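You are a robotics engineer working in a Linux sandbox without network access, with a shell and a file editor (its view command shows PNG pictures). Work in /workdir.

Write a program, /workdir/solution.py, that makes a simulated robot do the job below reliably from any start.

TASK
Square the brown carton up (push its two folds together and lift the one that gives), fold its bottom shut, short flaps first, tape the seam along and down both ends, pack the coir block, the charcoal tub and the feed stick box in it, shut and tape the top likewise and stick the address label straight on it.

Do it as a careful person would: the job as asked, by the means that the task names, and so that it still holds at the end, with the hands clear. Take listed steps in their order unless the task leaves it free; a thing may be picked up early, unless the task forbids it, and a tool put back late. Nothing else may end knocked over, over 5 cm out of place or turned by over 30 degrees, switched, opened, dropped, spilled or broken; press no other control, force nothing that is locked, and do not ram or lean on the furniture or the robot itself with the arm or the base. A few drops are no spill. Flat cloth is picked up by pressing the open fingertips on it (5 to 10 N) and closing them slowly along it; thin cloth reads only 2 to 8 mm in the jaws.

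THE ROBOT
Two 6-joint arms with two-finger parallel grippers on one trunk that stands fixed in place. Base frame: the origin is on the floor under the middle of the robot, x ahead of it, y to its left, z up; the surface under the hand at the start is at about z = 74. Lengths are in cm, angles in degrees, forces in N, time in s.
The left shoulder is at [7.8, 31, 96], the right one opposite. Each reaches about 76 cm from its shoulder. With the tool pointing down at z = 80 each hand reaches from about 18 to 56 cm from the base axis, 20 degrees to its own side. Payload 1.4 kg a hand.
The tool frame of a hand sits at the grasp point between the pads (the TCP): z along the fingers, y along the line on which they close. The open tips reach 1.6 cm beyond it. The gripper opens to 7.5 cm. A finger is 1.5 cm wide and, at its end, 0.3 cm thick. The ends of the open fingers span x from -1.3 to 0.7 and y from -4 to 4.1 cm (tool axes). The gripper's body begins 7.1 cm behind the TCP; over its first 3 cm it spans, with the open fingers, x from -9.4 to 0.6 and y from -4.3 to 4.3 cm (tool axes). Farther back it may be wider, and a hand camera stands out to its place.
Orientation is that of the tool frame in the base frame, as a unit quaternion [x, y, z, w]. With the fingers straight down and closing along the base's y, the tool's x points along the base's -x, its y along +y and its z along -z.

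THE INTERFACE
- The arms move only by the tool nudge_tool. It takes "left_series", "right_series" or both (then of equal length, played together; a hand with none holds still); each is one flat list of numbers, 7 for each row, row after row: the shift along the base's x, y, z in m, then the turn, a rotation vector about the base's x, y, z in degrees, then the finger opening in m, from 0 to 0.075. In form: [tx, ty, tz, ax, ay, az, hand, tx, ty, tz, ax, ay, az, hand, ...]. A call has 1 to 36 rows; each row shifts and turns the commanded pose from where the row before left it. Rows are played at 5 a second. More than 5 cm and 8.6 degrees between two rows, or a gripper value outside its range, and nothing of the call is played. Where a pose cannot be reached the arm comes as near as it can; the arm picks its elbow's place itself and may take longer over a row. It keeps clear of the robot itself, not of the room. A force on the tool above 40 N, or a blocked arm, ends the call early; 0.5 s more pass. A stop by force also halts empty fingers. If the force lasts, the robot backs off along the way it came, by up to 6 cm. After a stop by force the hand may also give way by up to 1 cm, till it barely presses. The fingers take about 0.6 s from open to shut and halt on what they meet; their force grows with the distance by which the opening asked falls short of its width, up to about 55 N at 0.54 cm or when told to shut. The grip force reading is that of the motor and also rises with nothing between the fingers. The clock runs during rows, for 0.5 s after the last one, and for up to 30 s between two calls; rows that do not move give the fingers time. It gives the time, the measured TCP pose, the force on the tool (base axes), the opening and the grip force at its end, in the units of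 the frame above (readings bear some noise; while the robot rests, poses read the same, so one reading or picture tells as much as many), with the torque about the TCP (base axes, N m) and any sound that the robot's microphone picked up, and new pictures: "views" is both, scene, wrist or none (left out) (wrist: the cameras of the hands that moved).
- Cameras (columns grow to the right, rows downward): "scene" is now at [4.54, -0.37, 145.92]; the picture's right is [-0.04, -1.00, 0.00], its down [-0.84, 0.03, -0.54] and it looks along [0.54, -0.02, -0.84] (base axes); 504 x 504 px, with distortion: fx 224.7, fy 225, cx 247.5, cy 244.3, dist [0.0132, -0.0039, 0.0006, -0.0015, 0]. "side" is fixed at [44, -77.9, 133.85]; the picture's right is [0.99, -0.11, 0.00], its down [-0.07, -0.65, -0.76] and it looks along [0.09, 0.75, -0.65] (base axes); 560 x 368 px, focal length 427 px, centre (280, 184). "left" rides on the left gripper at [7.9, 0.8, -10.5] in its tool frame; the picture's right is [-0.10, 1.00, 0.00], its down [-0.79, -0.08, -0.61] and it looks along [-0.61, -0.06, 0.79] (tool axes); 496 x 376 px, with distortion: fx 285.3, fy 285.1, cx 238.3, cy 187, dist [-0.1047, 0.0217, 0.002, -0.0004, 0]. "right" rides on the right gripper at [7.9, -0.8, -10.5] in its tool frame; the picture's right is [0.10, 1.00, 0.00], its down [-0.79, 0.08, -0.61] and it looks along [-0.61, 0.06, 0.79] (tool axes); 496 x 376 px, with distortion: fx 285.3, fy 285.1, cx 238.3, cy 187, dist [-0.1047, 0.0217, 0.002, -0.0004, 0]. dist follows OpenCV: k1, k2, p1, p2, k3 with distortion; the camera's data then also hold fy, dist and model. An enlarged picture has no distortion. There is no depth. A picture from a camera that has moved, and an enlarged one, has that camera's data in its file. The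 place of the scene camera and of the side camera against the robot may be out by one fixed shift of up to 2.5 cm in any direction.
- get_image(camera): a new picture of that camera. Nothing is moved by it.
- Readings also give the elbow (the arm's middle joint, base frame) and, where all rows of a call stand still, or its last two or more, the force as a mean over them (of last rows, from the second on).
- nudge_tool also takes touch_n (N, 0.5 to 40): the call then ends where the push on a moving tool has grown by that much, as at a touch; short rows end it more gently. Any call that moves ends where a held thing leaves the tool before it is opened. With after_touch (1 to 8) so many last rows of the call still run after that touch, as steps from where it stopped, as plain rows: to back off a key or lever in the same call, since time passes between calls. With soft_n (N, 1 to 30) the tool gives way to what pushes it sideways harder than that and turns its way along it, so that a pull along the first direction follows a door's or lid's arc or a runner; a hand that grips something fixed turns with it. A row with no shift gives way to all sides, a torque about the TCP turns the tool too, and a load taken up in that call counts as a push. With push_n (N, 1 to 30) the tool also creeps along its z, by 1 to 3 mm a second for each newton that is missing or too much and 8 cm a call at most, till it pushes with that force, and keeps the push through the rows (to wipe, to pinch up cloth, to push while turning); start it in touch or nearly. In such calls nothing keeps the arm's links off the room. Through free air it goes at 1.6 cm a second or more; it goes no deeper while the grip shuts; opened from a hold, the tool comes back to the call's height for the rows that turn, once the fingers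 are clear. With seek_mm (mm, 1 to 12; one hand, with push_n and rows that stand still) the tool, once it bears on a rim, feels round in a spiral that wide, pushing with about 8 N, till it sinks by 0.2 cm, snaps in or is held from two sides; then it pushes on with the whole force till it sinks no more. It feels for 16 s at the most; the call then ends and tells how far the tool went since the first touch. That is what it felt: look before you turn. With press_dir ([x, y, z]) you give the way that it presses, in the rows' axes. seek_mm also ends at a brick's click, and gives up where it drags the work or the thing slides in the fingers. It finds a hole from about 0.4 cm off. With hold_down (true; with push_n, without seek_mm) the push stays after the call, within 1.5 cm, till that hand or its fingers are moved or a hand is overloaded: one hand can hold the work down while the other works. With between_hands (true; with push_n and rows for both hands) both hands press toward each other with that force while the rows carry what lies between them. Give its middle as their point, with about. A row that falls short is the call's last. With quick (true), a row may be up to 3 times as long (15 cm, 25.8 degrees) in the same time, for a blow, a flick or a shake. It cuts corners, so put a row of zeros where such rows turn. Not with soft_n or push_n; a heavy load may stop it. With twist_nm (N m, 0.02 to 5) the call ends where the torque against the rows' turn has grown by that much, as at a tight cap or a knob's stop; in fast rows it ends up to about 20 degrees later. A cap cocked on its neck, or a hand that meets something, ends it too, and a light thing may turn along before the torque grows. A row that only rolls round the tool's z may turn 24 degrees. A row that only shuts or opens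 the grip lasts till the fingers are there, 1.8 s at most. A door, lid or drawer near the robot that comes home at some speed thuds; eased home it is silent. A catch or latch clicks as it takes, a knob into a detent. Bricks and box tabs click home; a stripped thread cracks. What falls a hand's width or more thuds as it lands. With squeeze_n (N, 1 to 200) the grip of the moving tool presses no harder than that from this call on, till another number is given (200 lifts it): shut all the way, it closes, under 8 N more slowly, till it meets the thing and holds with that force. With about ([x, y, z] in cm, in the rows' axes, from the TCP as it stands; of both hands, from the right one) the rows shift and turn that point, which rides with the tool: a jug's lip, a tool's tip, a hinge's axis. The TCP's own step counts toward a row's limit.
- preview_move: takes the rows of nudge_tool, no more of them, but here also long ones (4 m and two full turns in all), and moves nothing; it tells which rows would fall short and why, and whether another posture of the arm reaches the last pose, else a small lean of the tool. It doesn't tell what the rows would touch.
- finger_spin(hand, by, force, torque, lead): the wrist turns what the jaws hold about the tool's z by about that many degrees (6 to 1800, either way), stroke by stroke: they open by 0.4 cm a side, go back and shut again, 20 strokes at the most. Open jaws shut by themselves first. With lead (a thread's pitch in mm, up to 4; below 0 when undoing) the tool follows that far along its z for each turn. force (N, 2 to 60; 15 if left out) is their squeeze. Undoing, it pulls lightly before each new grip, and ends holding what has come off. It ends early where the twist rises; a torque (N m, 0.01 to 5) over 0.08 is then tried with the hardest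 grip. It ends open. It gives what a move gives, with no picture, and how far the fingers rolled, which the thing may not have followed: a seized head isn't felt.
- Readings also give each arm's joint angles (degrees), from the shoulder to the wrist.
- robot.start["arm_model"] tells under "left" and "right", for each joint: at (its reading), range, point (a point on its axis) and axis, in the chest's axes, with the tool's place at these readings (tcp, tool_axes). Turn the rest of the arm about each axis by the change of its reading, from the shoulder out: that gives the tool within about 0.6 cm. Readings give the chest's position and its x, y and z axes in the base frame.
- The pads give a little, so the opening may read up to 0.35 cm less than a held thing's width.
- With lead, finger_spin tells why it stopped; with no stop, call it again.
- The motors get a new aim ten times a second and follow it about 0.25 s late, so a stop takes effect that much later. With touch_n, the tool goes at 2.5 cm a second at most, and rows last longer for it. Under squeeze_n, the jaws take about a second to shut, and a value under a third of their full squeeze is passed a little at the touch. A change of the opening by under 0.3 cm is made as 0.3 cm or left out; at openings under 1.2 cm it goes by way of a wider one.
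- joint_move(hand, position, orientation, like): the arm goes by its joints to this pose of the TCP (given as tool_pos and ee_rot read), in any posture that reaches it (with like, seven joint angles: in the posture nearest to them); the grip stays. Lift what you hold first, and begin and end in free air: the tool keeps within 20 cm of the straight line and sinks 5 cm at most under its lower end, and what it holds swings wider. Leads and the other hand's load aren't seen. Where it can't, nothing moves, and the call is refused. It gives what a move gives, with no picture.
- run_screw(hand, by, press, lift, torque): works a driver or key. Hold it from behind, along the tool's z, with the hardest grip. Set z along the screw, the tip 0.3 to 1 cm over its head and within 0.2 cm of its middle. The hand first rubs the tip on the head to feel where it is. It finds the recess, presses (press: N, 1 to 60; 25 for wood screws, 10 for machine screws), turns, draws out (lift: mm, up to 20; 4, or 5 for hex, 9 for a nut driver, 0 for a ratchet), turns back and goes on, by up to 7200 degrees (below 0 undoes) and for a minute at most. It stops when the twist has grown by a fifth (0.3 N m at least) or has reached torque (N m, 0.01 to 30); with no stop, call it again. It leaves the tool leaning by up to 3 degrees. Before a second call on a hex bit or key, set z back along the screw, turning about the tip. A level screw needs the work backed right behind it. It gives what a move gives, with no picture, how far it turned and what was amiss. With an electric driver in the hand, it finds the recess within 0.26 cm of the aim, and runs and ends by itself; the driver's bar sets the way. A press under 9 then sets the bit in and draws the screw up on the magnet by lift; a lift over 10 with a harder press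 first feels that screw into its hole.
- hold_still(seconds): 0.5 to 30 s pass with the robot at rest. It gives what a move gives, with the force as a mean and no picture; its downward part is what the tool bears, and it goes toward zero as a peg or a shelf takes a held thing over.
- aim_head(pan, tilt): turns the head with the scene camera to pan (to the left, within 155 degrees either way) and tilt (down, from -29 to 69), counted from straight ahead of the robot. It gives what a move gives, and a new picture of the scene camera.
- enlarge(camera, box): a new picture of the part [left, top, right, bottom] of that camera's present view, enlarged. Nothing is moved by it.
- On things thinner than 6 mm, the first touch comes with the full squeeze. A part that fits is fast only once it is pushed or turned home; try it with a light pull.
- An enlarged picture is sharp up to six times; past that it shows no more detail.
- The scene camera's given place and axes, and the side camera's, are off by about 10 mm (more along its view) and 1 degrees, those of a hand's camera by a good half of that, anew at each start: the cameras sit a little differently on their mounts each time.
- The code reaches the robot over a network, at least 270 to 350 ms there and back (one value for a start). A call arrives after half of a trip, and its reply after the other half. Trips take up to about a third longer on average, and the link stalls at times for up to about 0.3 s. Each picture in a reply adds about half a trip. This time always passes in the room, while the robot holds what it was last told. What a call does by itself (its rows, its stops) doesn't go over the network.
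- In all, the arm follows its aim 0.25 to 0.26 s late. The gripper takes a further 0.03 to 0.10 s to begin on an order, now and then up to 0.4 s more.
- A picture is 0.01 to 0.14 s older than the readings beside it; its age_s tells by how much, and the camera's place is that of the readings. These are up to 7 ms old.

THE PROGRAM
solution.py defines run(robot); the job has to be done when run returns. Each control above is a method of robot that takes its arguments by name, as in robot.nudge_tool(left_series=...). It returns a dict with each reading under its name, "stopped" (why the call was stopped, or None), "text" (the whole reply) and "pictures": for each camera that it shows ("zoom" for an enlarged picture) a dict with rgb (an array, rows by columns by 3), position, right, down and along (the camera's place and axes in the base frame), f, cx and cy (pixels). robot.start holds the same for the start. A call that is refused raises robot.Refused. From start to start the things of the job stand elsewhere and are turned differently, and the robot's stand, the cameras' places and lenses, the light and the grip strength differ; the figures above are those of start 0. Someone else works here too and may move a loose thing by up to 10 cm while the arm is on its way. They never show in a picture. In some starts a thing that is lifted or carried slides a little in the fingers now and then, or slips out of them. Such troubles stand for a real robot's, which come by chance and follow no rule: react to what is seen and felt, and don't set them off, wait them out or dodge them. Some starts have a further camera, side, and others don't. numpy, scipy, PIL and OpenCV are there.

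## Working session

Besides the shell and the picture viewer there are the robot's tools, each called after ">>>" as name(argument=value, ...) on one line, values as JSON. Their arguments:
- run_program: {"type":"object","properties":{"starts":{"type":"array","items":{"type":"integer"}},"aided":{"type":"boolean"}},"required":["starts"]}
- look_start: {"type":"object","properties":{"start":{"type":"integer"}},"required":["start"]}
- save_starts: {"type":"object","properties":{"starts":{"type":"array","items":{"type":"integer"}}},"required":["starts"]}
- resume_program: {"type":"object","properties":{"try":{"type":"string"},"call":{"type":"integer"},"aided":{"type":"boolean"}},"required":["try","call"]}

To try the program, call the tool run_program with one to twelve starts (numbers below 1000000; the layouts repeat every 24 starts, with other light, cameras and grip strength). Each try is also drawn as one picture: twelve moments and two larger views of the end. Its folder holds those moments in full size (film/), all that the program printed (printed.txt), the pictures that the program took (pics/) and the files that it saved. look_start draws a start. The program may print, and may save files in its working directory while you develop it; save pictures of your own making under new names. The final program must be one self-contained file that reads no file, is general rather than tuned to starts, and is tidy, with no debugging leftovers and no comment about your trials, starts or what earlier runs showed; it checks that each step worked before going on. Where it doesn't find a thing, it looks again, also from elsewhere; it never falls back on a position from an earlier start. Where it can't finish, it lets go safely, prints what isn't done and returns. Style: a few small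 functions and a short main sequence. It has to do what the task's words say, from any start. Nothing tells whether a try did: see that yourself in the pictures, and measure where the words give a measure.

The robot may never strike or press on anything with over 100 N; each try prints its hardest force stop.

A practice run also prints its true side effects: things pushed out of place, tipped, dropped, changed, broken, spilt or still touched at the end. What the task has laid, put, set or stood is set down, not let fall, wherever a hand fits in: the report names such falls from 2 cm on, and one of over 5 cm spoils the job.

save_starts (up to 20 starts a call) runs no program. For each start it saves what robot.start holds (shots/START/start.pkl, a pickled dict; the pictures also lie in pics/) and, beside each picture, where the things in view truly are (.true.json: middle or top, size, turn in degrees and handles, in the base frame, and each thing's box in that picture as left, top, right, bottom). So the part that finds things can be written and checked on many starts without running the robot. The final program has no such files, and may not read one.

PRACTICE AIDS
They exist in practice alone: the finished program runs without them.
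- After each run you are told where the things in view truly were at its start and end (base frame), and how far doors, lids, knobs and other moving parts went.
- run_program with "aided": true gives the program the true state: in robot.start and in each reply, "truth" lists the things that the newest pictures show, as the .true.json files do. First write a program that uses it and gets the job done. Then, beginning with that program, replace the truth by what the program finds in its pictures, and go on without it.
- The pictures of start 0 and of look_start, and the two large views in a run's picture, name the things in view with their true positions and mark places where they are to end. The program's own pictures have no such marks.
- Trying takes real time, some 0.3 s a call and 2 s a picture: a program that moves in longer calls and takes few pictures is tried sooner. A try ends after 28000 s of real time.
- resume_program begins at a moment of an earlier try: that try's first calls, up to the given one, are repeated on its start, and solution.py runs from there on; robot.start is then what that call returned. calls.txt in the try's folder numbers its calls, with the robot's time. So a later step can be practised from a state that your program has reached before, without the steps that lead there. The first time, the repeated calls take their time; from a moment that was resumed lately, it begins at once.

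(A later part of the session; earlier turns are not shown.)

```bash
cd /workdir; mkdir -p tmp; cat > tmp/sum.py <<'E'
import json,pickle,glob,os
for s in range(24):
    T={}
    for c in ['scene','left','right','side']:
        f=f'shots/{s}/pics/000_{c}.true.json'
        if os.path.exists(f):
            for t in json.load(open(f))['things']: T[t['name']]=t
    d=pickle.load(open(f'shots/{s}/start.pkl','rb'))
    print('==',s,list(d['pictures']),d['left_tool_pos'],d['right_tool_pos'],d['head pan, tilt'],d['chest position'], d['pictures']['scene']['f'])
    for n,t in T.items():
        if 'carton' in n and 'inside' not in n: continue
        print('  ',n,t.get('centre',t.get('top')),t.get('size'),t.get('yaw'),t.get('handles',''))
    for n in ['back wall','right wall','left wall','back bottom flap','back top flap']:
        t=T.get('brown carton '+n)
        if t: print('     ',n,t['centre'],t['pivot'],t['axis'],t['now'])
E
python3 tmp/sum.py
python3 -c "
from PIL import Image
W=Image.new('RGB',(504*4,504*3))
for s in range(12):
    W.paste(Image.open(f'shots/{s}/pics/000_scene.png'),((s%4)*504,(s//4)*504))
W.save('tmp/a.png')
"
```

```text
== 0 ['scene', 'right', 'left', 'side'] [27.34, 44.29, 100.48] [33.16, -21.44, 95.95] [-2.3, 57.2] [-0.01, -0.01, 96.0] 224.7
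   coir block [48.6, 3.6, 75.8] [10.0, 5.2, 3.6] 7.0 
   brown carton inside [40.8, -13.5, 81.8] [20.8, 13.8] -93.0 
   charcoal tub [68.4, -2.0, 76.8] [5.2, 5.2, 5.6] -6.0 
   feed stick box [50.8, 15.9, 75.5] [8.5, 4.8, 3.0] -97.0 
   address label [62.9, 12.0, 81.5] [7.6, 11.4, 0.0] -83.0 
   green tape gun [46.9, -49.0, 76.9] [30.7, 12.5, 5.8] 5.0 [[37.8, -51.5, 76.9]]
      back wall [44.4, -28.7, 75.1] [43.7, -39.7, 74.9] [-1.0, 0.06, 0.0] 178.0
      right wall [44.1, -32.2, 74.4] [44.6, -24.7, 74.3] [-1.0, 0.06, 0.0] 2.0
      left wall [45.4, -10.2, 74.8] [45.0, -17.7, 74.9] [-1.0, 0.06, 0.0] 2.0
      back bottom flap [35.5, -28.2, 75.1] [39.3, -28.4, 75.1] [-0.06, -1.0, 0.0] 0.0
      back top flap [53.2, -29.2, 75.1] [49.4, -29.0, 75.1] [0.06, 1.0, 0.0] 0.0
== 1 ['scene', 'right', 'left', 'side'] [30.65, 13.06, 96.06] [36.31, -24.12, 95.98] [-5.0, 56.8] [-0.01, -0.0, 95.99] 220.3
   coir block [34.0, 3.0, 75.8] [10.0, 5.2, 3.6] -2.0 
   brown carton inside [38.5, -14.5, 81.8] [20.8, 13.8] -90.0 
   charcoal tub [35.0, 15.2, 76.8] [5.2, 5.2, 5.6] -20.0 
   feed stick box [45.6, 13.3, 75.5] [8.5, 4.8, 3.0] 180.0 
   address label [54.5, 7.0, 81.5] [7.6, 11.4, 0.0] -90.0 
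      back wall [43.0, -29.5, 75.1] [43.0, -40.5, 74.9] [-1.0, 0.0, 0.0] 178.0
      right wall [43.0, -33.0, 74.4] [43.0, -25.5, 74.3] [-1.0, 0.0, 0.0] 2.0
      left wall [43.0, -11.0, 74.8] [43.0, -18.5, 74.9] [-1.0, 0.0, 0.0] 2.0
      back bottom flap [34.1, -29.5, 75.1] [37.9, -29.5, 75.1] [0.0, -1.0, 0.0] 0.0
      back top flap [51.9, -29.5, 75.1] [48.1, -29.5, 75.1] [0.0, 1.0, 0.0] 0.0
== 2 ['scene', 'right', 'left', 'side'] [34.41, 19.31, 95.99] [30.98, -12.21, 96.04] [-0.1, 56.0] [-0.01, 0.01, 95.99] 237.9
   coir block [41.0, 13.5, 75.8] [10.0, 5.2, 3.6] -56.0 
   brown carton inside [32.6, -8.7, 81.8] [20.8, 13.8] -92.0 
   charcoal tub [29.3, 18.8, 76.8] [5.2, 5.2, 5.6] 56.0 
   feed stick box [41.8, 24.5, 75.5] [8.5, 4.8, 3.0] 168.0 
   address label [57.8, 14.6, 81.5] [7.6, 11.4, 0.0] -83.0 
   label feeder [60.4, 14.9, 77.7] [12.0, 11.8, 7.5] -83.0 
   green tape gun [46.0, -42.6, 76.9] [30.7, 12.5, 5.8] 12.0 [[37.2, -46.3, 76.9]]
      back wall [36.5, -23.8, 75.1] [36.0, -34.8, 74.9] [-1.0, 0.04, 0.0] 178.0
      left wall [37.2, -5.3, 74.8] [36.9, -12.8, 74.9] [-1.0, 0.04, 0.0] 2.0
      back bottom flap [27.6, -23.4, 75.1] [31.4, -23.6, 75.1] [-0.04, -1.0, 0.0] 0.0
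      back top flap [45.3, -24.2, 75.1] [41.5, -24.0, 75.1] [0.04, 1.0, 0.0] 0.0
== 3 ['scene', 'right', 'left', 'side'] [29.98, 55.14, 95.88] [32.04, -9.43, 95.99] [3.9, 52.6] [0.0, -0.01, 95.99] 263.9
   coir block [38.6, 15.2, 75.8] [10.0, 5.2, 3.6] -4.0 
   brown carton inside [41.8, -4.9, 81.8] [20.8, 13.8] -87.0 
   charcoal tub [47.3, 23.6, 76.8] [5.2, 5.2, 5.6] 163.0 
   feed stick box [48.1, 13.1, 75.5] [8.5, 4.8, 3.0] 86.0 
   address label [57.6, 18.4, 81.5] [7.6, 11.4, 0.0] -99.0 
   green tape gun [52.3, -37.1, 76.9] [30.7, 12.5, 5.8] 1.0 [[42.9, -38.9, 76.9]]
   label feeder [60.2, 18.0, 77.7] [12.0, 11.8, 7.5] -99.0 
      back wall [47.2, -19.6, 75.1] [47.9, -30.6, 74.9] [-1.0, -0.06, 0.0] 178.0
      left wall [46.1, -1.1, 74.8] [46.5, -8.6, 74.9] [-1.0, -0.06, 0.0] 2.0
      back bottom flap [38.3, -20.1, 75.1] [42.1, -19.9, 75.1] [0.06, -1.0, 0.0] 0.0
      back top flap [56.1, -19.1, 75.1] [52.3, -19.3, 75.1] [-0.06, 1.0, 0.0] 0.0
== 4 ['scene', 'right', 'left', 'side'] [32.27, 8.84, 95.96] [29.16, -16.33, 101.55] [-13.6, 62.2] [-0.0, 0.0, 96.0] 223.2
   coir block [42.1, -0.2, 75.8] [10.0, 5.2, 3.6] -4.0 
   brown carton inside [41.0, -17.6, 81.8] [20.8, 13.8] -92.0 
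   charcoal tub [29.0, 8.7, 76.8] [5.2, 5.2, 5.6] -108.0 
   feed stick box [37.6, 9.6, 75.5] [8.5, 4.8, 3.0] 100.0 
   address label [55.8, 4.0, 81.5] [7.6, 11.4, 0.0] -116.0 
   label feeder [58.1, 2.9, 77.7] [12.0, 11.8, 7.5] -116.0 
      back wall [45.0, -32.8, 75.1] [44.7, -43.8, 74.9] [-1.0, 0.03, 0.0] 178.0
      left wall [45.6, -14.3, 74.8] [45.3, -21.8, 74.9] [-1.0, 0.03, 0.0] 2.0
      back bottom flap [36.1, -32.5, 75.1] [40.0, -32.6, 75.1] [-0.03, -1.0, 0.0] 0.0
      back top flap [53.9, -33.0, 75.1] [50.1, -32.9, 75.1] [0.03, 1.0, 0.0] 0.0
== 5 ['scene', 'right', 'left', 'side'] [34.96, 18.34, 95.95] [25.26, -10.24, 101.6] [4.4, 60.9] [-0.02, -0.01, 96.01] 202.0
   coir block [28.6, 10.7, 75.8] [10.0, 5.2, 3.6] 1.0 
   brown carton inside [33.5, -9.2, 81.8] [20.8, 13.8] -67.0 
   charcoal tub [39.5, 10.3, 76.8] [5.2, 5.2, 5.6] 107.0 
   feed stick box [33.9, 21.9, 75.5] [8.5, 4.8, 3.0] -14.0 
   address label [52.9, 14.2, 81.5] [7.6, 11.4, 0.0] -91.0 
   label feeder [55.5, 14.2, 77.7] [12.0, 11.8, 7.5] -91.0 
      back wall [43.6, -21.2, 75.1] [48.0, -31.3, 74.9] [-0.92, -0.4, 0.0] 178.0
      right wall [45.0, -24.4, 74.4] [42.0, -17.5, 74.3] [-0.92, -0.4, 0.0] 2.0
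      left wall [36.2, -4.2, 74.8] [39.2, -11.1, 74.9] [-0.92, -0.4, 0.0] 2.0
      back bottom flap [35.4, -24.7, 75.1] [38.9, -23.2, 75.1] [0.4, -0.92, 0.0] 0.0
== 6 ['scene', 'right', 'left', 'side'] [26.39, 7.03, 100.15] [30.34, -13.81, 96.09] [-3.8, 62.9] [-0.0, -0.01, 96.01] 237.5
   coir block [29.7, 1.2, 75.8] [10.0, 5.2, 3.6] 12.0 
   brown carton inside [38.5, -13.8, 81.8] [20.8, 13.8] -87.0 
   charcoal tub [24.5, 14.3, 76.8] [5.2, 5.2, 5.6] 129.0 
   feed stick box [34.6, 10.5, 75.5] [8.5, 4.8, 3.0] 18.0 
   address label [51.5, 8.1, 81.5] [7.6, 11.4, 0.0] -104.0 
      back wall [43.7, -28.5, 75.1] [44.1, -39.5, 74.9] [-1.0, -0.04, 0.0] 178.0
      right wall [43.8, -32.1, 74.4] [43.5, -24.5, 74.3] [-1.0, -0.04, 0.0] 2.0
      left wall [42.8, -10.0, 74.8] [43.2, -17.5, 74.9] [-1.0, -0.04, 0.0] 2.0
      back bottom flap [34.8, -28.9, 75.1] [38.6, -28.8, 75.1] [0.04, -1.0, 0.0] 0.0
      back top flap [52.5, -28.1, 75.1] [48.7, -28.3, 75.1] [-0.04, 1.0, 0.0] 0.0
== 7 ['scene', 'right', 'left', 'side'] [30.29, 38.38, 95.88] [32.54, -28.95, 95.96] [-20.8, 49.5] [0.0, 0.0, 95.99] 223.9
   coir block [39.1, -5.4, 75.8] [10.0, 5.2, 3.6] 2.0 
   brown carton inside [40.6, -28.5, 81.8] [20.8, 13.8] -53.0 
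   charcoal tub [40.9, 2.3, 76.8] [5.2, 5.2, 5.6] 78.0 
   feed stick box [50.8, -1.6, 75.5] [8.5, 4.8, 3.0] 88.0 
   address label [62.2, -5.1, 81.5] [7.6, 11.4, 0.0] -84.0 
   green tape gun [50.4, -61.2, 76.9] [30.7, 12.5, 5.8] -1.0 [[41.0, -62.7, 76.9]]
      back wall [53.2, -37.7, 75.1] [59.9, -46.5, 74.9] [-0.8, -0.6, 0.0] 178.0
      left wall [42.1, -23.0, 74.8] [46.6, -29.0, 74.9] [-0.8, -0.6, 0.0] 2.0
      back bottom flap [46.2, -43.1, 75.1] [49.2, -40.8, 75.1] [0.6, -0.8, 0.0] 0.0
      back top flap [60.3, -32.3, 75.1] [57.3, -34.7, 75.1] [-0.6, 0.8, 0.0] 0.0
== 8 ['scene', 'right', 'left', 'side'] [29.46, 40.46, 99.28] [32.56, -22.44, 95.94] [-18.8, 59.5] [-0.01, 0.01, 96.0] 264.3
   coir block [37.4, 1.9, 75.8] [10.0, 5.2, 3.6] -6.0 
   brown carton inside [36.6, -23.5, 81.8] [20.8, 13.8] -69.0 
   charcoal tub [50.0, -3.5, 76.8] [5.2, 5.2, 5.6] -12.0 
   feed stick box [49.1, 7.5, 75.5] [8.5, 4.8, 3.0] 154.0 
   address label [63.6, 3.3, 81.5] [7.6, 11.4, 0.0] -84.0 
   green tape gun [48.8, -59.1, 76.9] [30.7, 12.5, 5.8] 10.0 [[39.8, -62.4, 76.9]]
      back wall [46.1, -35.9, 75.1] [50.1, -46.1, 74.9] [-0.93, -0.36, 0.0] 178.0
      left wall [39.5, -18.6, 74.8] [42.2, -25.6, 74.9] [-0.93, -0.36, 0.0] 2.0
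      back bottom flap [37.8, -39.0, 75.1] [41.4, -37.7, 75.1] [0.36, -0.93, 0.0] 0.0
      back top flap [54.4, -32.7, 75.1] [50.9, -34.1, 75.1] [-0.36, 0.93, 0.0] 0.0
== 9 ['scene', 'right', 'left', 'side'] [28.86, 41.94, 100.84] [31.34, -24.01, 99.15] [-2.5, 68.2] [-0.0, 0.0, 96.02] 225.8
   coir block [27.6, 2.9, 75.8] [10.0, 5.2, 3.6] -126.0 
   brown carton inside [29.4, -19.8, 81.8] [20.8, 13.8] -67.0 
   charcoal tub [38.4, 6.5, 76.8] [5.2, 5.2, 5.6] -103.0 
   feed stick box [39.4, 15.5, 75.5] [8.5, 4.8, 3.0] -171.0 
   address label [50.4, 8.6, 81.5] [7.6, 11.4, 0.0] -93.0 
   green tape gun [40.9, -51.7, 76.9] [30.7, 12.5, 5.8] -11.0 [[31.4, -51.6, 76.9]]
   label feeder [53.0, 8.5, 77.7] [12.0, 11.8, 7.5] -93.0 
      back wall [39.4, -31.8, 75.1] [43.8, -41.9, 74.9] [-0.92, -0.4, 0.0] 178.0
      left wall [32.1, -14.9, 74.8] [35.0, -21.7, 74.9] [-0.92, -0.4, 0.0] 2.0
      back bottom flap [31.3, -35.4, 75.1] [34.8, -33.8, 75.1] [0.4, -0.92, 0.0] 0.0
      back top flap [47.6, -28.3, 75.1] [44.1, -29.8, 75.1] [-0.4, 0.92, 0.0] 0.0
== 10 ['scene', 'right', 'left', 'side'] [31.36, 11.46, 99.66] [29.8, -15.1, 102.35] [-1.0, 59.1] [-0.0, -0.01, 95.99] 256.2
   coir block [34.0, 3.0, 75.8] [10.0, 5.2, 3.6] -2.0 
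   brown carton inside [33.7, -12.4, 81.8] [20.8, 13.8] -97.0 
   charcoal tub [32.6, 13.4, 76.8] [5.2, 5.2, 5.6] -83.0 
   feed stick box [46.1, 5.8, 75.5] [8.5, 4.8, 3.0] -90.0 
   address label [55.9, 6.2, 81.5] [7.6, 11.4, 0.0] -116.0 
   label feeder [58.2, 5.0, 77.7] [12.0, 11.8, 7.5] -116.0 
   green tape gun [45.7, -46.8, 76.9] [30.7, 12.5, 5.8] 6.0 [[36.6, -49.5, 76.9]]
      back wall [36.2, -27.8, 75.1] [34.8, -38.7, 74.9] [-0.99, 0.12, 0.0] 178.0
      left wall [38.5, -9.5, 74.8] [37.6, -16.9, 74.9] [-0.99, 0.12, 0.0] 2.0
      back bottom flap [27.4, -26.7, 75.1] [31.2, -27.2, 75.1] [-0.12, -0.99, 0.0] 0.0
      back top flap [45.0, -28.9, 75.1] [41.2, -28.5, 75.1] [0.12, 0.99, 0.0] 0.0
== 11 ['scene', 'right', 'left', 'side'] [29.24, 41.13, 100.03] [37.07, -22.05, 95.97] [-17.8, 64.3] [0.0, -0.0, 96.01] 242.2
   coir block [40.1, -0.9, 75.8] [10.0, 5.2, 3.6] -3.0 
   brown carton inside [32.9, -19.4, 81.8] [20.8, 13.8] -81.0 
   charcoal tub [29.0, 4.2, 76.8] [5.2, 5.2, 5.6] -21.0 
   feed stick box [41.3, 8.9, 75.5] [8.5, 4.8, 3.0] -36.0 
   address label [56.0, 2.8, 81.5] [7.6, 11.4, 0.0] -110.0 
   label feeder [58.5, 1.9, 77.7] [12.0, 11.8, 7.5] -110.0 
   green tape gun [45.2, -59.7, 76.9] [30.7, 12.5, 5.8] 5.0 [[36.0, -62.2, 76.9]]
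      back wall [39.7, -33.5, 75.1] [41.5, -44.3, 74.9] [-0.99, -0.16, 0.0] 178.0
      left wall [36.7, -15.2, 74.8] [38.0, -22.6, 74.9] [-0.99, -0.16, 0.0] 2.0
      back bottom flap [30.9, -34.9, 75.1] [34.7, -34.3, 75.1] [0.16, -0.99, 0.0] 0.0
      back top flap [48.5, -32.1, 75.1] [44.7, -32.7, 75.1] [-0.16, 0.99, 0.0] 0.0
== 12 ['scene', 'right', 'left', 'side'] [24.83, 47.47, 99.16] [32.13, -9.44, 95.97] [9.4, 61.9] [0.0, -0.0, 96.0] 254.9
   coir block [37.0, 11.8, 75.8] [10.0, 5.2, 3.6] -161.0 
   brown carton inside [45.7, -6.6, 81.8] [20.8, 13.8] -120.0 
   charcoal tub [35.7, 21.2, 76.8] [5.2, 5.2, 5.6] -146.0 
   feed stick box [49.6, 18.5, 75.5] [8.5, 4.8, 3.0] 111.0 
   address label [61.0, 14.3, 81.5] [7.6, 11.4, 0.0] -111.0 
   label feeder [63.4, 13.4, 77.7] [12.0, 11.8, 7.5] -111.0 
   green tape gun [50.2, -45.0, 76.9] [30.7, 12.5, 5.8] 13.0 [[41.5, -48.9, 76.9]]
      back wall [42.2, -21.8, 75.1] [36.7, -31.4, 74.9] [-0.87, 0.5, 0.0] 178.0
      left wall [51.3, -5.7, 74.8] [47.6, -12.3, 74.9] [-0.87, 0.5, 0.0] 2.0
      back bottom flap [34.5, -17.4, 75.1] [37.8, -19.3, 75.1] [-0.5, -0.87, 0.0] 0.0
      back top flap [49.9, -26.2, 75.1] [46.6, -24.3, 75.1] [0.5, 0.87, 0.0] 0.0
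== 13 ['scene', 'right', 'left', 'side'] [32.25, 8.92, 95.98] [31.86, -23.32, 95.98] [-10.8, 62.9] [0.0, -0.01, 96.0] 253.1
   coir block [27.7, 9.2, 75.8] [10.0, 5.2, 3.6] -64.0 
   brown carton inside [25.0, -18.1, 81.8] [20.8, 13.8] -80.0 
   charcoal tub [43.9, 0.4, 76.8] [5.2, 5.2, 5.6] 34.0 
   feed stick box [40.2, 11.3, 75.5] [8.5, 4.8, 3.0] 119.0 
   address label [53.6, 7.9, 81.5] [7.6, 11.4, 0.0] -96.0 
      back wall [31.9, -32.2, 75.1] [33.7, -43.0, 74.9] [-0.99, -0.17, 0.0] 178.0
      right wall [32.5, -35.6, 74.4] [31.2, -28.2, 74.3] [-0.99, -0.17, 0.0] 2.0
      left wall [28.8, -13.9, 74.8] [30.1, -21.3, 74.9] [-0.99, -0.17, 0.0] 2.0
      back bottom flap [23.1, -33.6, 75.1] [26.9, -33.0, 75.1] [0.17, -0.99, 0.0] 0.0
      back top flap [40.7, -30.7, 75.1] [36.9, -31.3, 75.1] [-0.17, 0.99, 0.0] 0.0
== 14 ['scene', 'right', 'left', 'side'] [32.02, 9.43, 95.98] [35.18, -17.67, 96.0] [-0.9, 59.8] [-0.0, -0.02, 96.0] 208.1
   coir block [31.7, 2.8, 75.8] [10.0, 5.2, 3.6] 160.0 
   brown carton inside [34.7, -17.4, 81.8] [20.8, 13.8] -70.0 
   charcoal tub [32.5, 16.0, 76.8] [5.2, 5.2, 5.6] 10.0 
   feed stick box [45.1, 11.5, 75.5] [8.5, 4.8, 3.0] -94.0 
   address label [57.8, 9.7, 81.5] [7.6, 11.4, 0.0] -88.0 
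   label feeder [60.4, 9.8, 77.7] [12.0, 11.8, 7.5] -88.0 
   green tape gun [45.3, -52.0, 76.9] [30.7, 12.5, 5.8] 8.0 [[36.3, -55.0, 76.9]]
      back wall [44.0, -30.0, 75.1] [47.8, -40.3, 74.9] [-0.94, -0.34, 0.0] 178.0
      left wall [37.7, -12.6, 74.8] [40.3, -19.6, 74.9] [-0.94, -0.34, 0.0] 2.0
      back bottom flap [35.7, -33.0, 75.1] [39.3, -31.7, 75.1] [0.34, -0.94, 0.0] 0.0
      back top flap [52.4, -26.9, 75.1] [48.8, -28.2, 75.1] [-0.34, 0.94, 0.0] 0.0
== 15 ['scene', 'right', 'left', 'side'] [30.89, 12.68, 96.01] [30.9, -12.65, 98.46] [4.2, 59.5] [0.0, -0.02, 96.0] 256.7
   coir block [34.0, 8.0, 75.8] [10.0, 5.2, 3.6] -2.0 
   brown carton inside [38.5, -9.5, 81.8] [20.8, 13.8] -90.0 
   charcoal tub [30.6, 17.8, 76.8] [5.2, 5.2, 5.6] 121.0 
   feed stick box [45.0, 12.5, 75.5] [8.5, 4.8, 3.0] -94.0 
   address label [54.5, 12.0, 81.5] [7.6, 11.4, 0.0] -90.0 
   label feeder [57.1, 12.0, 77.7] [12.0, 11.8, 7.5] -90.0 
      back wall [43.0, -24.5, 75.1] [43.0, -35.5, 74.9] [-1.0, 0.0, 0.0] 178.0
      right wall [43.0, -28.0, 74.4] [43.0, -20.5, 74.3] [-1.0, 0.0, 0.0] 2.0
      left wall [43.0, -6.0, 74.8] [43.0, -13.5, 74.9] [-1.0, 0.0, 0.0] 2.0
      back bottom flap [34.1, -24.5, 75.1] [37.9, -24.5, 75.1] [0.0, -1.0, 0.0] 0.0
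== 16 ['scene', 'right', 'left', 'side'] [27.75, 43.96, 95.86] [35.12, -17.84, 96.01] [-1.1, 46.4] [0.02, -0.0, 95.99] 217.1
   coir block [46.0, 2.6, 75.8] [10.0, 5.2, 3.6] 176.0 
   brown carton inside [44.4, -16.8, 81.8] [20.8, 13.8] -80.0 
   charcoal tub [43.9, 12.5, 76.8] [5.2, 5.2, 5.6] 49.0 
   feed stick box [56.4, 12.0, 75.5] [8.5, 4.8, 3.0] 99.0 
   address label [66.7, 5.4, 81.5] [7.6, 11.4, 0.0] -97.0 
   green tape gun [54.7, -48.6, 76.9] [30.7, 12.5, 5.8] 19.0 [[46.4, -53.3, 76.9]]
      back wall [51.5, -30.7, 75.1] [53.5, -41.5, 74.9] [-0.98, -0.18, 0.0] 178.0
      left wall [48.2, -12.5, 74.8] [49.5, -19.9, 74.9] [-0.98, -0.18, 0.0] 2.0
      back bottom flap [42.8, -32.3, 75.1] [46.6, -31.6, 75.1] [0.18, -0.98, 0.0] 0.0
      back top flap [60.3, -29.1, 75.1] [56.5, -29.8, 75.1] [-0.18, 0.98, 0.0] 0.0
== 17 ['scene', 'right', 'left', 'side'] [30.47, 13.7, 95.97] [26.02, -8.24, 100.66] [3.8, 64.9] [0.01, 0.02, 95.98] 245.0
   coir block [24.4, 11.3, 75.8] [10.0, 5.2, 3.6] -155.0 
   brown carton inside [29.4, -6.3, 81.8] [20.8, 13.8] -115.0 
   charcoal tub [22.7, 22.4, 76.8] [5.2, 5.2, 5.6] -88.0 
   feed stick box [34.4, 12.4, 75.5] [8.5, 4.8, 3.0] 88.0 
   address label [44.6, 15.0, 81.5] [7.6, 11.4, 0.0] -68.0 
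   label feeder [47.0, 15.9, 77.7] [12.0, 11.8, 7.5] -68.0 
   green tape gun [32.4, -44.3, 76.9] [30.7, 12.5, 5.8] 1.0 [[23.1, -46.1, 76.9]]
      back wall [27.1, -21.8, 75.1] [22.4, -31.7, 74.9] [-0.9, 0.43, 0.0] 178.0
      left wall [34.9, -5.0, 74.8] [31.8, -11.8, 74.9] [-0.9, 0.43, 0.0] 2.0
      back bottom flap [19.0, -18.0, 75.1] [22.5, -19.6, 75.1] [-0.43, -0.9, 0.0] 0.0
      back top flap [35.1, -25.5, 75.1] [31.7, -23.9, 75.1] [0.43, 0.9, 0.0] 0.0
== 18 ['scene', 'right', 'left', 'side'] [28.15, 43.64, 98.89] [29.1, -16.38, 102.02] [-3.7, 68.5] [-0.02, 0.01, 96.02] 206.6
   coir block [34.7, 2.2, 75.8] [10.0, 5.2, 3.6] -24.0 
   brown carton inside [38.9, -17.6, 81.8] [20.8, 13.8] -64.0 
   charcoal tub [34.2, 13.3, 76.8] [5.2, 5.2, 5.6] -113.0 
   feed stick box [46.4, 10.5, 75.5] [8.5, 4.8, 3.0] -108.0 
   address label [57.1, 8.7, 81.5] [7.6, 11.4, 0.0] -76.0 
      back wall [49.5, -29.1, 75.1] [54.4, -38.9, 74.9] [-0.9, -0.44, 0.0] 178.0
      left wall [41.3, -12.5, 74.8] [44.7, -19.2, 74.9] [-0.9, -0.44, 0.0] 2.0
      back bottom flap [41.5, -33.0, 75.1] [45.0, -31.3, 75.1] [0.44, -0.9, 0.0] 0.0
      back top flap [57.5, -25.1, 75.1] [54.1, -26.8, 75.1] [-0.44, 0.9, 0.0] 0.0
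== 19 ['scene', 'right', 'left', 'side'] [30.96, 12.54, 96.01] [30.56, -13.54, 95.98] [-10.1, 60.7] [-0.01, 0.01, 96.01] 254.0
   coir block [32.2, 3.7, 75.8] [10.0, 5.2, 3.6] 1.0 
   brown carton inside [37.7, -14.9, 81.8] [20.8, 13.8] -82.0 
   charcoal tub [33.3, 14.2, 76.8] [5.2, 5.2, 5.6] 145.0 
   feed stick box [47.4, 9.9, 75.5] [8.5, 4.8, 3.0] 81.0 
   address label [57.1, 3.8, 81.5] [7.6, 11.4, 0.0] -99.0 
      back wall [44.3, -29.1, 75.1] [45.9, -39.9, 74.9] [-0.99, -0.15, 0.0] 178.0
      right wall [44.8, -32.5, 74.4] [43.7, -25.1, 74.3] [-0.99, -0.15, 0.0] 2.0
      left wall [41.6, -10.7, 74.8] [42.7, -18.2, 74.9] [-0.99, -0.15, 0.0] 2.0
      back bottom flap [35.5, -30.3, 75.1] [39.2, -29.8, 75.1] [0.15, -0.99, 0.0] 0.0
      back top flap [53.0, -27.8, 75.1] [49.3, -28.3, 75.1] [-0.15, 0.99, 0.0] 0.0
== 20 ['scene', 'right', 'left', 'side'] [30.92, 12.83, 95.97] [30.31, -14.09, 95.96] [-10.3, 57.8] [-0.01, -0.0, 96.0] 221.7
   coir block [43.3, 3.8, 75.8] [10.0, 5.2, 3.6] -6.0 
   brown carton inside [40.9, -16.2, 81.8] [20.8, 13.8] -74.0 
   charcoal tub [42.6, 12.6, 76.8] [5.2, 5.2, 5.6] -132.0 
   feed stick box [53.7, 10.2, 75.5] [8.5, 4.8, 3.0] -98.0 
   address label [63.4, 8.7, 81.5] [7.6, 11.4, 0.0] -89.0 
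   label feeder [66.0, 8.8, 77.7] [12.0, 11.8, 7.5] -89.0 
      back wall [49.2, -29.4, 75.1] [52.2, -40.0, 74.9] [-0.96, -0.27, 0.0] 178.0
      left wall [44.3, -11.6, 74.8] [46.3, -18.8, 74.9] [-0.96, -0.27, 0.0] 2.0
      back bottom flap [40.7, -31.8, 75.1] [44.4, -30.8, 75.1] [0.27, -0.96, 0.0] 0.0
      back top flap [57.8, -27.0, 75.1] [54.1, -28.0, 75.1] [-0.27, 0.96, 0.0] 0.0
== 21 ['scene', 'right', 'left', 'side'] [29.71, 39.84, 95.78] [30.37, -25.13, 98.97] [-27.3, 61.9] [0.0, 0.02, 95.99] 200.1
   coir block [44.0, -7.0, 75.8] [10.0, 5.2, 3.6] -2.0 
   brown carton inside [48.5, -24.5, 81.8] [20.8, 13.8] -90.0 
   charcoal tub [38.4, 4.4, 76.8] [5.2, 5.2, 5.6] -84.0 
   feed stick box [56.0, -6.4, 75.5] [8.5, 4.8, 3.0] 76.0 
   address label [64.5, -3.0, 81.5] [7.6, 11.4, 0.0] -90.0 
      back wall [53.0, -39.5, 75.1] [53.0, -50.5, 74.9] [-1.0, 0.0, 0.0] 178.0
      left wall [53.0, -21.0, 74.8] [53.0, -28.5, 74.9] [-1.0, 0.0, 0.0] 2.0
      back bottom flap [44.1, -39.5, 75.1] [47.9, -39.5, 75.1] [0.0, -1.0, 0.0] 0.0
      back top flap [61.9, -39.5, 75.1] [58.1, -39.5, 75.1] [0.0, 1.0, 0.0] 0.0
== 22 ['scene', 'right', 'left', 'side'] [29.44, 40.38, 95.56] [32.49, -22.44, 95.97] [-16.0, 65.1] [0.01, -0.02, 96.01] 223.3
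   coir block [35.2, -0.3, 75.8] [10.0, 5.2, 3.6] 81.0 
   brown carton inside [35.8, -21.5, 81.8] [20.8, 13.8] -83.0 
   charcoal tub [37.1, 10.2, 76.8] [5.2, 5.2, 5.6] -89.0 
   feed stick box [46.3, -1.5, 75.5] [8.5, 4.8, 3.0] 116.0 
   address label [60.4, -0.5, 81.5] [7.6, 11.4, 0.0] -102.0 
   label feeder [62.9, -1.1, 77.7] [12.0, 11.8, 7.5] -102.0 
   green tape gun [50.2, -55.0, 76.9] [30.7, 12.5, 5.8] 15.0 [[41.6, -59.1, 76.9]]
      back wall [41.9, -35.8, 75.1] [43.2, -46.8, 74.9] [-0.99, -0.11, 0.0] 178.0
      left wall [39.8, -17.5, 74.8] [40.7, -24.9, 74.9] [-0.99, -0.11, 0.0] 2.0
      back bottom flap [33.1, -36.9, 75.1] [36.9, -36.4, 75.1] [0.11, -0.99, 0.0] 0.0
      back top flap [50.7, -34.8, 75.1] [46.9, -35.3, 75.1] [-0.11, 0.99, 0.0] 0.0
== 23 ['scene', 'right', 'left', 'side'] [29.62, 40.36, 95.64] [34.02, -26.38, 95.95] [-17.1, 55.5] [0.0, -0.01, 96.0] 249.2
   coir block [48.5, -7.2, 75.8] [10.0, 5.2, 3.6] 0.0 
   brown carton inside [48.6, -24.4, 81.8] [20.8, 13.8] -86.0 
   charcoal tub [40.3, 1.4, 76.8] [5.2, 5.2, 5.6] -80.0 
   feed stick box [53.8, 1.9, 75.5] [8.5, 4.8, 3.0] -166.0 
   address label [66.6, -2.1, 81.5] [7.6, 11.4, 0.0] -86.0 
      back wall [54.2, -39.0, 75.1] [55.1, -49.9, 74.9] [-1.0, -0.08, 0.0] 178.0
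      right wall [54.5, -42.5, 74.4] [53.9, -35.0, 74.3] [-1.0, -0.08, 0.0] 2.0
      left wall [52.8, -20.5, 74.8] [53.4, -28.0, 74.9] [-1.0, -0.08, 0.0] 2.0
      back bottom flap [45.4, -39.7, 75.1] [49.2, -39.4, 75.1] [0.08, -1.0, 0.0] 0.0
      back top flap [63.1, -38.3, 75.1] [59.3, -38.6, 75.1] [-0.08, 1.0, 0.0] 0.0
```

View /workdir/tmp/a.png

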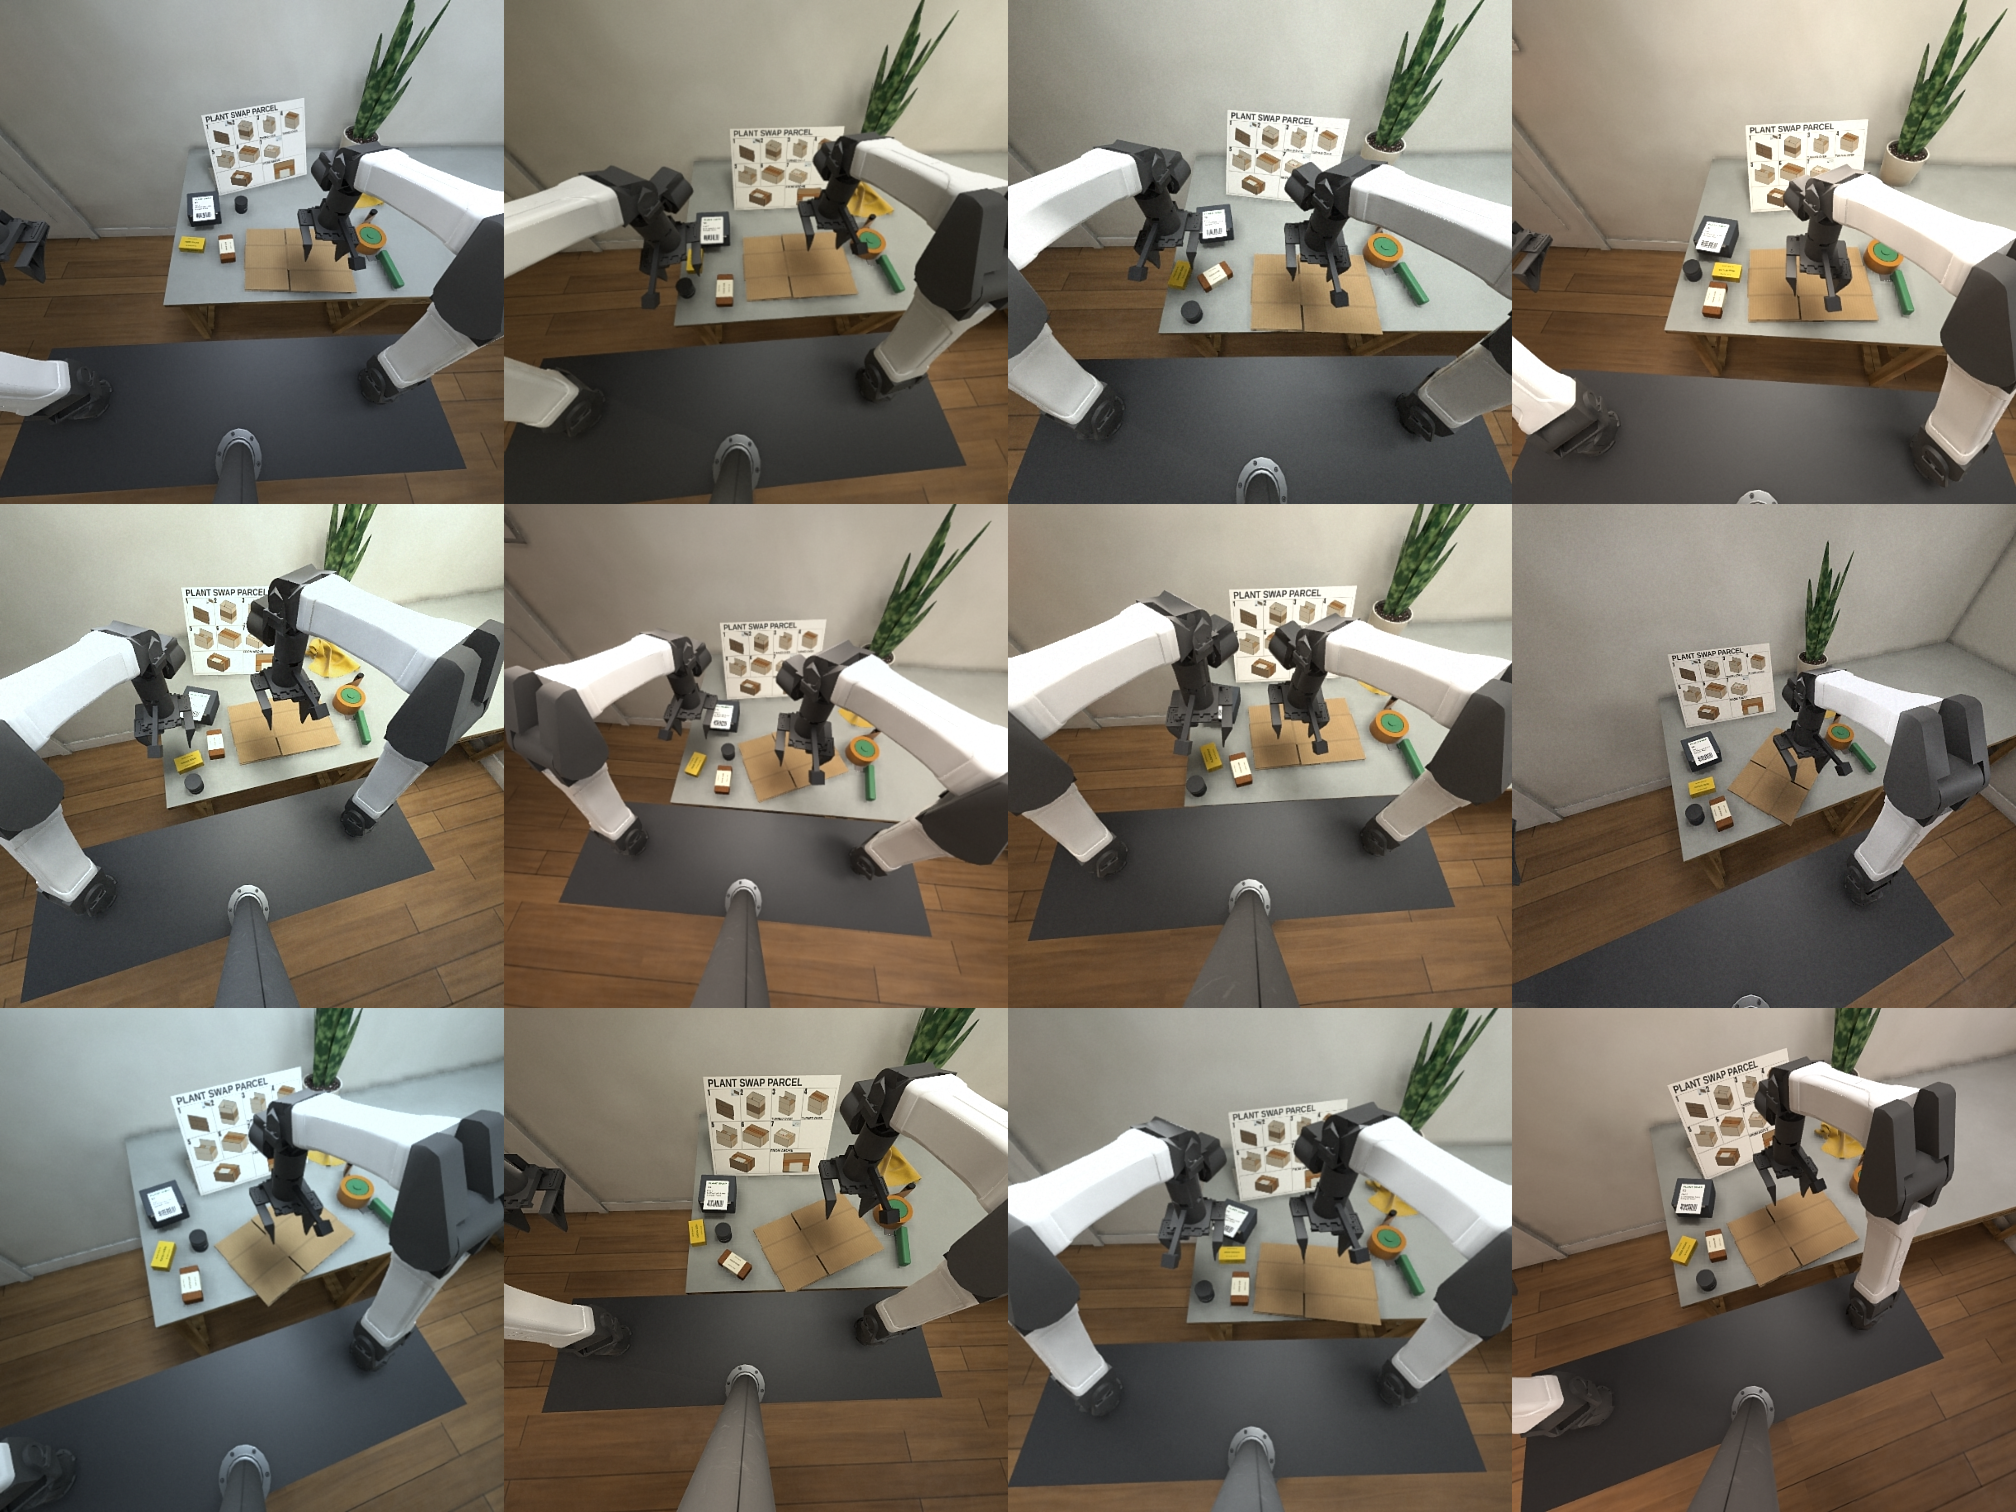

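```bash
cd /workdir; cat > solution.py <<'E'
import numpy as np, json
from PIL import Image
def run(robot):
    print([m for m in dir(robot) if not m.startswith('_')])
    r=robot.nudge_tool(right_series=[-0.01,-0.035,0.01,0,0,0,0.075]*8)
    print(r['text'])
    print(r.keys())
    for n,c,b in [('poster','scene',[195,90,315,210]),('gun','scene',[335,200,425,290]),('label','scene',[170,180,260,270]),('carton','scene',[235,200,365,310]),
                  ('poster2','side',[390,0,560,250]),('label2','side',[230,70,380,180]),('gun2','side',[200,280,400,368]),('cart2','side',[150,150,350,330])]:
        r=robot.enlarge(camera=c,box=b)
        p=r['pictures']['zoom']
        print(n,p['rgb'].shape,{k:v for k,v in p.items() if k!='rgb'})
    print(r['text'])
    print(json.dumps(r.get('truth')))
E
```

```text
(no output)
```

>>> run_program(starts=[0], aided=true)

```text
start 0: the program ran to its end; ended at 7 s after 9 calls; force stops 0; side effects: none; picture: runs/003_start0/film.png
truly, at the start (base frame, cm): coir block middle [48.6, 3.6, 75.8], turned 7.0 degrees; brown carton inside top [40.8, -13.5, 81.8], turned -93.0 degrees; charcoal tub middle [68.4, -2.0, 76.8], turned -6.0 degrees; feed stick box middle [50.8, 15.9, 75.5], turned -97.0 degrees; address label middle [62.9, 12.0, 81.5], turned -83.0 degrees; brown carton back bottom flap middle [35.5, -28.2, 75.1], turned to 0.0 degrees (shut 90.0, open 0.0); brown carton front bottom flap middle [36.3, -13.2, 74.2], turned to 0.0 degrees (shut 90.0, open 0.0); brown carton right bottom flap middle [35.7, -31.7, 74.4], turned to -0.0 degrees (shut 90.0, open 0.0); brown carton left bottom flap middle [36.9, -9.7, 74.8], turned to 0.0 degrees (shut 90.0, open 0.0); brown carton back wall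 middle [44.4, -28.7, 75.1], turned to 178.0 degrees (shut 90.0, open 0.0); brown carton right wall middle [44.1, -32.2, 74.4], turned to 2.0 degrees (shut 90.0, open 0.0); brown carton left wall middle [45.4, -10.2, 74.8], turned to 2.0 degrees (shut 90.0, open 0.0); brown carton back top flap middle [53.2, -29.2, 75.1], turned to 0.0 degrees (shut 90.0, open 0.0); brown carton front top flap middle [54.1, -14.2, 74.2], turned to 0.0 degrees (shut 90.0, open 0.0); brown carton left top flap middle [53.9, -10.7, 74.8], turned to 0.0 degrees (shut 90.0, open 0.0); green tape gun middle [46.9, -49.0, 76.9], turned 5.0 degrees
truly, at the end (base frame, cm): coir block middle [48.6, 3.6, 75.8], turned 7.0 degrees; brown carton inside top [40.8, -13.5, 81.8], turned -93.0 degrees; charcoal tub middle [68.4, -2.0, 76.8], turned -6.0 degrees; feed stick box middle [50.8, 15.9, 75.5], turned -97.0 degrees; address label middle [62.9, 12.0, 81.5], turned -83.0 degrees; brown carton right bottom flap middle [35.7, -31.7, 74.4], turned to -0.0 degrees (shut 90.0, open 0.0); brown carton back bottom flap middle [35.5, -28.2, 75.1], turned to 0.0 degrees (shut 90.0, open 0.0); green tape gun middle [46.9, -49.0, 76.9], turned 5.0 degrees; brown carton right wall middle [44.1, -32.2, 74.4], turned to 2.0 degrees (shut 90.0, open 0.0); brown carton back wall middle [44.4, -28.7, 75.1], turned to 178.0 degrees (shut 90.0, open 0.0); brown carton right top flap middle [52.6, -32.7, 74.4], turned to -0.0 degrees (shut 90.0, open 0.0); brown carton back top flap middle [53.2, -29.2, 75.1], turned to 0.0 degrees (shut 90.0, open 0.0)
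truly, parts that move: brown carton back bottom flap turns from 90 (shut) to 0 (open) degrees: 0 at the start, 0 to 0 on the way, 0 at the end; brown carton front bottom flap turns from 90 (shut) to 0 (open) degrees: 0 at the start, 0 to 0 on the way, 0 at the end; brown carton right bottom flap turns from 90 (shut) to 0 (open) degrees: -0 at the start, -0 to -0 on the way, -0 at the end; brown carton left bottom flap turns from 90 (shut) to 0 (open) degrees: 0 at the start, 0 to 0 on the way, 0 at the end; brown carton back wall turns from 90 (shut) to 0 (open) degrees: 178 at the start, 178 to 178 on the way, 178 at the end; brown carton right wall turns from 90 (shut) to 0 (open) degrees: 2 at the start, 2 to 2 on the way, 2 at the end; brown carton left wall turns from 90 (shut) to 0 (open) degrees: 2 at the start, 2 to 2 on the way, 2 at the end; brown carton back top flap turns from 90 (shut) to 0 (open) degrees: 0 at the start, 0 to 0 on the way, 0 at the end
]), 'down': array([-0.0729, -0.6465, -0.7594]), 'along': array([ 0.0851,  0.7546, -0.6506]), 'f': 1195.8, 'cx': 224.0, 'cy': -147.2, 'age_s': 0.014}
cart2 (368, 560, 3) {'position': array([ 44.  , -77.9 , 133.85]), 'right': array([ 0.9937, -0.1121,  0.    ]), 'down': array([-0.0729, -0.6465, -0.7594]), 'along': array([ 0.0851,  0.7546, -0.6506]), 'f': 873.1, 'cx': 341.3, 'cy': 69.5, 'age_s': 0.023}
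2.04 times; it has an f, cx and cy of its own
[{"name": "coir block", "centre": [48.6, 3.6, 75.8], "size": [10.0, 5.2, 3.6], "yaw": 7.0, "tilt": 0, "foot_top_z": [74.0, 77.6]}, {"name": "brown carton inside", "top": [40.8, -13.5, 81.8], "size": [20.8, 13.8], "yaw": -93.0}, {"name": "charcoal tub", "centre": [68.4, -2.0, 76.8], "size": [5.2, 5.2, 5.6], "yaw": -6.0, "tilt": 0, "foot_top_z": [74.0, 79.6]}, {"name": "feed stick box", "centre": [50.8, 15.9, 75.5], "size": [8.5, 4.8, 3.0], "yaw": -97.0, "tilt": 0, "foot_top_z": [74.0, 77.0]}, {"name": "address label", "centre": [62.9, 12.0, 81.5], "size": [7.6, 11.4, 0.0], "yaw": -83.0, "tilt": 0, "foot_top_z": [81.4, 81.6]}, {"name": "brown carton right bottom flap", "centre": [35.7, -31.7, 74.4], "handles": [[32.8, -29.1, 74.4]], "moves": "turns", "axis": [0.06, 1.0, -0.03], "pivot": [39.5, -31.9, 74.4], "now": -0.0, "shut_open": [90.0, 0.0]}, {"name": "brown carton back bottom flap", "centre": [35.5, -28.2, 75.1], "handles": [[32.3, -31.6, 75.1]], "moves": "turns", "axis": [-0.06, -1.0, 0.0], "pivot": [39.3, -28.4, 75.1], "now": 0.0, "shut_open": [90.0, 0.0]}, {"name": "green tape gun", "centre": [46.9, -49.0, 76.9], "size": [30.7, 12.5, 5.8], "yaw": 5.0, "tilt": 0, "foot_top_z": [74.0, 79.8], "handles": [[37.8, -51.5, 76.9]]}, {"name": "brown carton right wall", "centre": [44.1, -32.2, 74.4], "moves": "turns", "axis": [-1.0, 0.06, 0.0], "pivot": [44.6, -24.7, 74.3], "now": 2.0, "shut_open": [90.0, 0.0]}, {"name": "brown carton back wall", "centre": [44.4, -28.7, 75.1], "moves": "turns", "axis": [-1.0, 0.06, 0.0], "pivot": [43.7, -39.7, 74.9], "now": 178.0, "shut_open": [90.0, 0.0]}, {"name": "brown carton right top flap", "centre": [52.6, -32.7, 74.4], "handles": [[55.6, -32.9, 74.4]], "moves": "turns", "axis": [-0.06, -1.0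, 0.03], "pivot": [48.8, -32.5, 74.4], "now": -0.0, "shut_open": [90.0, 0.0]}, {"name": "brown carton back top flap", "centre": [53.2, -29.2, 75.1], "handles": [[56.2, -29.4, 75.1]], "moves": "turns", "axis": [0.06, 1.0, 0.0], "pivot": [49.4, -29.0, 75.1], "now": 0.0, "shut_open": [90.0, 0.0]}]
```

```bash
cd /workdir; ls -R runs/003_start0; cat runs/003_start0/calls.txt; head -c 3000 runs/003_start0/printed.txt
```

```text
runs/003_start0:
calls.txt
film
film.png
pics
printed.txt
solution.py

runs/003_start0/film:
00_0s.png
01_0s.png
02_0s.png
03_5s.png
04_5s.png
05_5s.png
06_5s.png
07_5s.png
08_5s.png
09_7s.png
10_7s.png
11_7s.png

runs/003_start0/pics:
000_left.json
000_left.png
000_right.json
000_right.png
000_scene.json
000_scene.png
000_side.json
000_side.png
002_zoom.json
002_zoom.png
003_zoom.json
003_zoom.png
004_zoom.json
004_zoom.png
005_zoom.json
005_zoom.png
006_zoom.json
006_zoom.png
007_zoom.json
007_zoom.png
009_zoom.json
009_zoom.png
010_zoom.json
010_zoom.png
1 2.3 s nudge_tool
2 2.6 s enlarge
3 3.1 s enlarge
4 3.6 s enlarge
5 4.2 s enlarge
6 4.7 s enlarge
7 5.2 s enlarge
8 5.7 s enlarge
9 6.2 s enlarge
['Refused', 'start']
t: 2.3
left_tool_pos: [27.34, 44.3, 100.48]
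left_ee_rot: [-0.002, 1.0, 0.004, 0.002]
left_wrist_force: [0.5, -0.2, 0.8]
left_torque: [-0.03, -0.01, 0.01]
left_gripper_width: 7.5
left_gripper_force: 0.1
left_joint angles: [-28.9, 4.7, 0.0, 93.9, 81.0, 90.3, -28.7]
left_elbow: [9.7, 32.0, 122.29]
right_tool_pos: [25.86, -47.0, 103.22]
right_ee_rot: [0.0, 1.0, -0.002, 0.0]
right_wrist_force: [-2.4, 2.0, -2.1]
right_torque: [-0.06, 0.02, -0.03]
right_gripper_width: 7.5
right_gripper_force: 0.1
right_joint angles: [-34.9, 6.2, 0.0, 86.1, 87.6, 90.1, -34.9]
right_elbow: [10.01, -32.8, 122.2]
right hand out of reach, approached as far as the arm can: row 8 (row 8: joint 4 at its end (1 is at the shoulder); short by 2.6 cm and 0.0 degrees)
right joints allow a turn about the tool's z of: [160.0, -80.0]
chest position: [-0.01, -0.01, 96.0]
chest axes: [[1.0, 0.0, 0.0], [0.0, 1.0, 0.0], [0.0, 0.0, 1.0]]
head pan, tilt: [-2.3, 57.2]
dict_keys(['stopped', 'text', 't', 'left_tool_pos', 'left_ee_rot', 'left_wrist_force', 'left_torque', 'left_gripper_width', 'left_gripper_force', 'left_joint angles', 'left_elbow', 'right_tool_pos', 'right_ee_rot', 'right_wrist_force', 'right_torque', 'right_gripper_width', 'right_gripper_force', 'right_joint angles', 'right_elbow', 'right hand out of reach, approached as far as the arm can', "right joints allow a turn about the tool's z of", 'chest position', 'chest axes', 'head pan, tilt', 'truth', 'pictures'])
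poster (504, 504, 3) {'position': array([  4.54,  -0.37, 145.92]), 'right': array([-0.04  , -0.9992,  0.    ]), 'down': array([-0.84  ,  0.0336, -0.5416]), 'along': array([ 0.5412, -0.0216, -0.8406]), 'f': 943.9, 'cx': 220.1, 'cy': 646.3, 'age_s': 0.023}
gun (504, 504, 3) {'position': array([  4.54,  -0.37, 145.92]), 'right': array([-0.0399, -0.9992,  0.    ]), 'down': array([-0.84  ,  0.0336, -0.5416]), 'along': array([ 0.5412, -0.0216, -0.8406]), 'f': 1261.4, 'cx': -490.5, 'cy': 248.0, 'age_s': 0.022}
label (504, 504, 3) {'position': array([  4.54,  -0.37, 145.92]), 'right': array([-0.0399, -0.9992,  0.    ]), 'down': array([-0.84  ,  0.0336, -0.5416]), 'along': array([ 0.5412, -0.0216, -0.8406]), 'f': 1260.2, 'cx': 433.5, 'cy': 359.9, 'age_s': 0.031}
carton (504, 504, 3) {'position': array([  4.54,  -0.37, 145.92]), 'right': array([-0.0399, -0.9992,  0.    ]), 'down': array([-0.84  ,  0.0336, -0.5416]), 'along': array([ 0.5412, -0.0216, -0.8406]), 'f': 871.6, 'cx': 48.4, 'cy': 210.7, 'age_s': 0.017}
poster2 (368, 560, 3) {'position': array([ 44.  , -77.9 , 133.85]), 'right': array([ 0.9937, -0.1121,  0.    ]), 'down': array([-0.0729, -0.6465, -0.7594]), 'along': array([ 0.0851,  0.7546, -0.6506]), 'f': 628.7, 'cx': 147.8, 'cy': 270.8, 'age_s': 0.029}
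label2 (368, 560, 3) {'position': array([ 44.  , -77.9 , 133.85]), 'right': array([ 0.9937, -0.1121,  0.    ]), 'down': array([-0.0729, -0.6465, -0.7594]), 'along': array([ 0.0851,  0.7546, -0.6506]), 'f': 1428.8, 'cx': 196.4, 'cy': 381.4, 'age_s': 0
```

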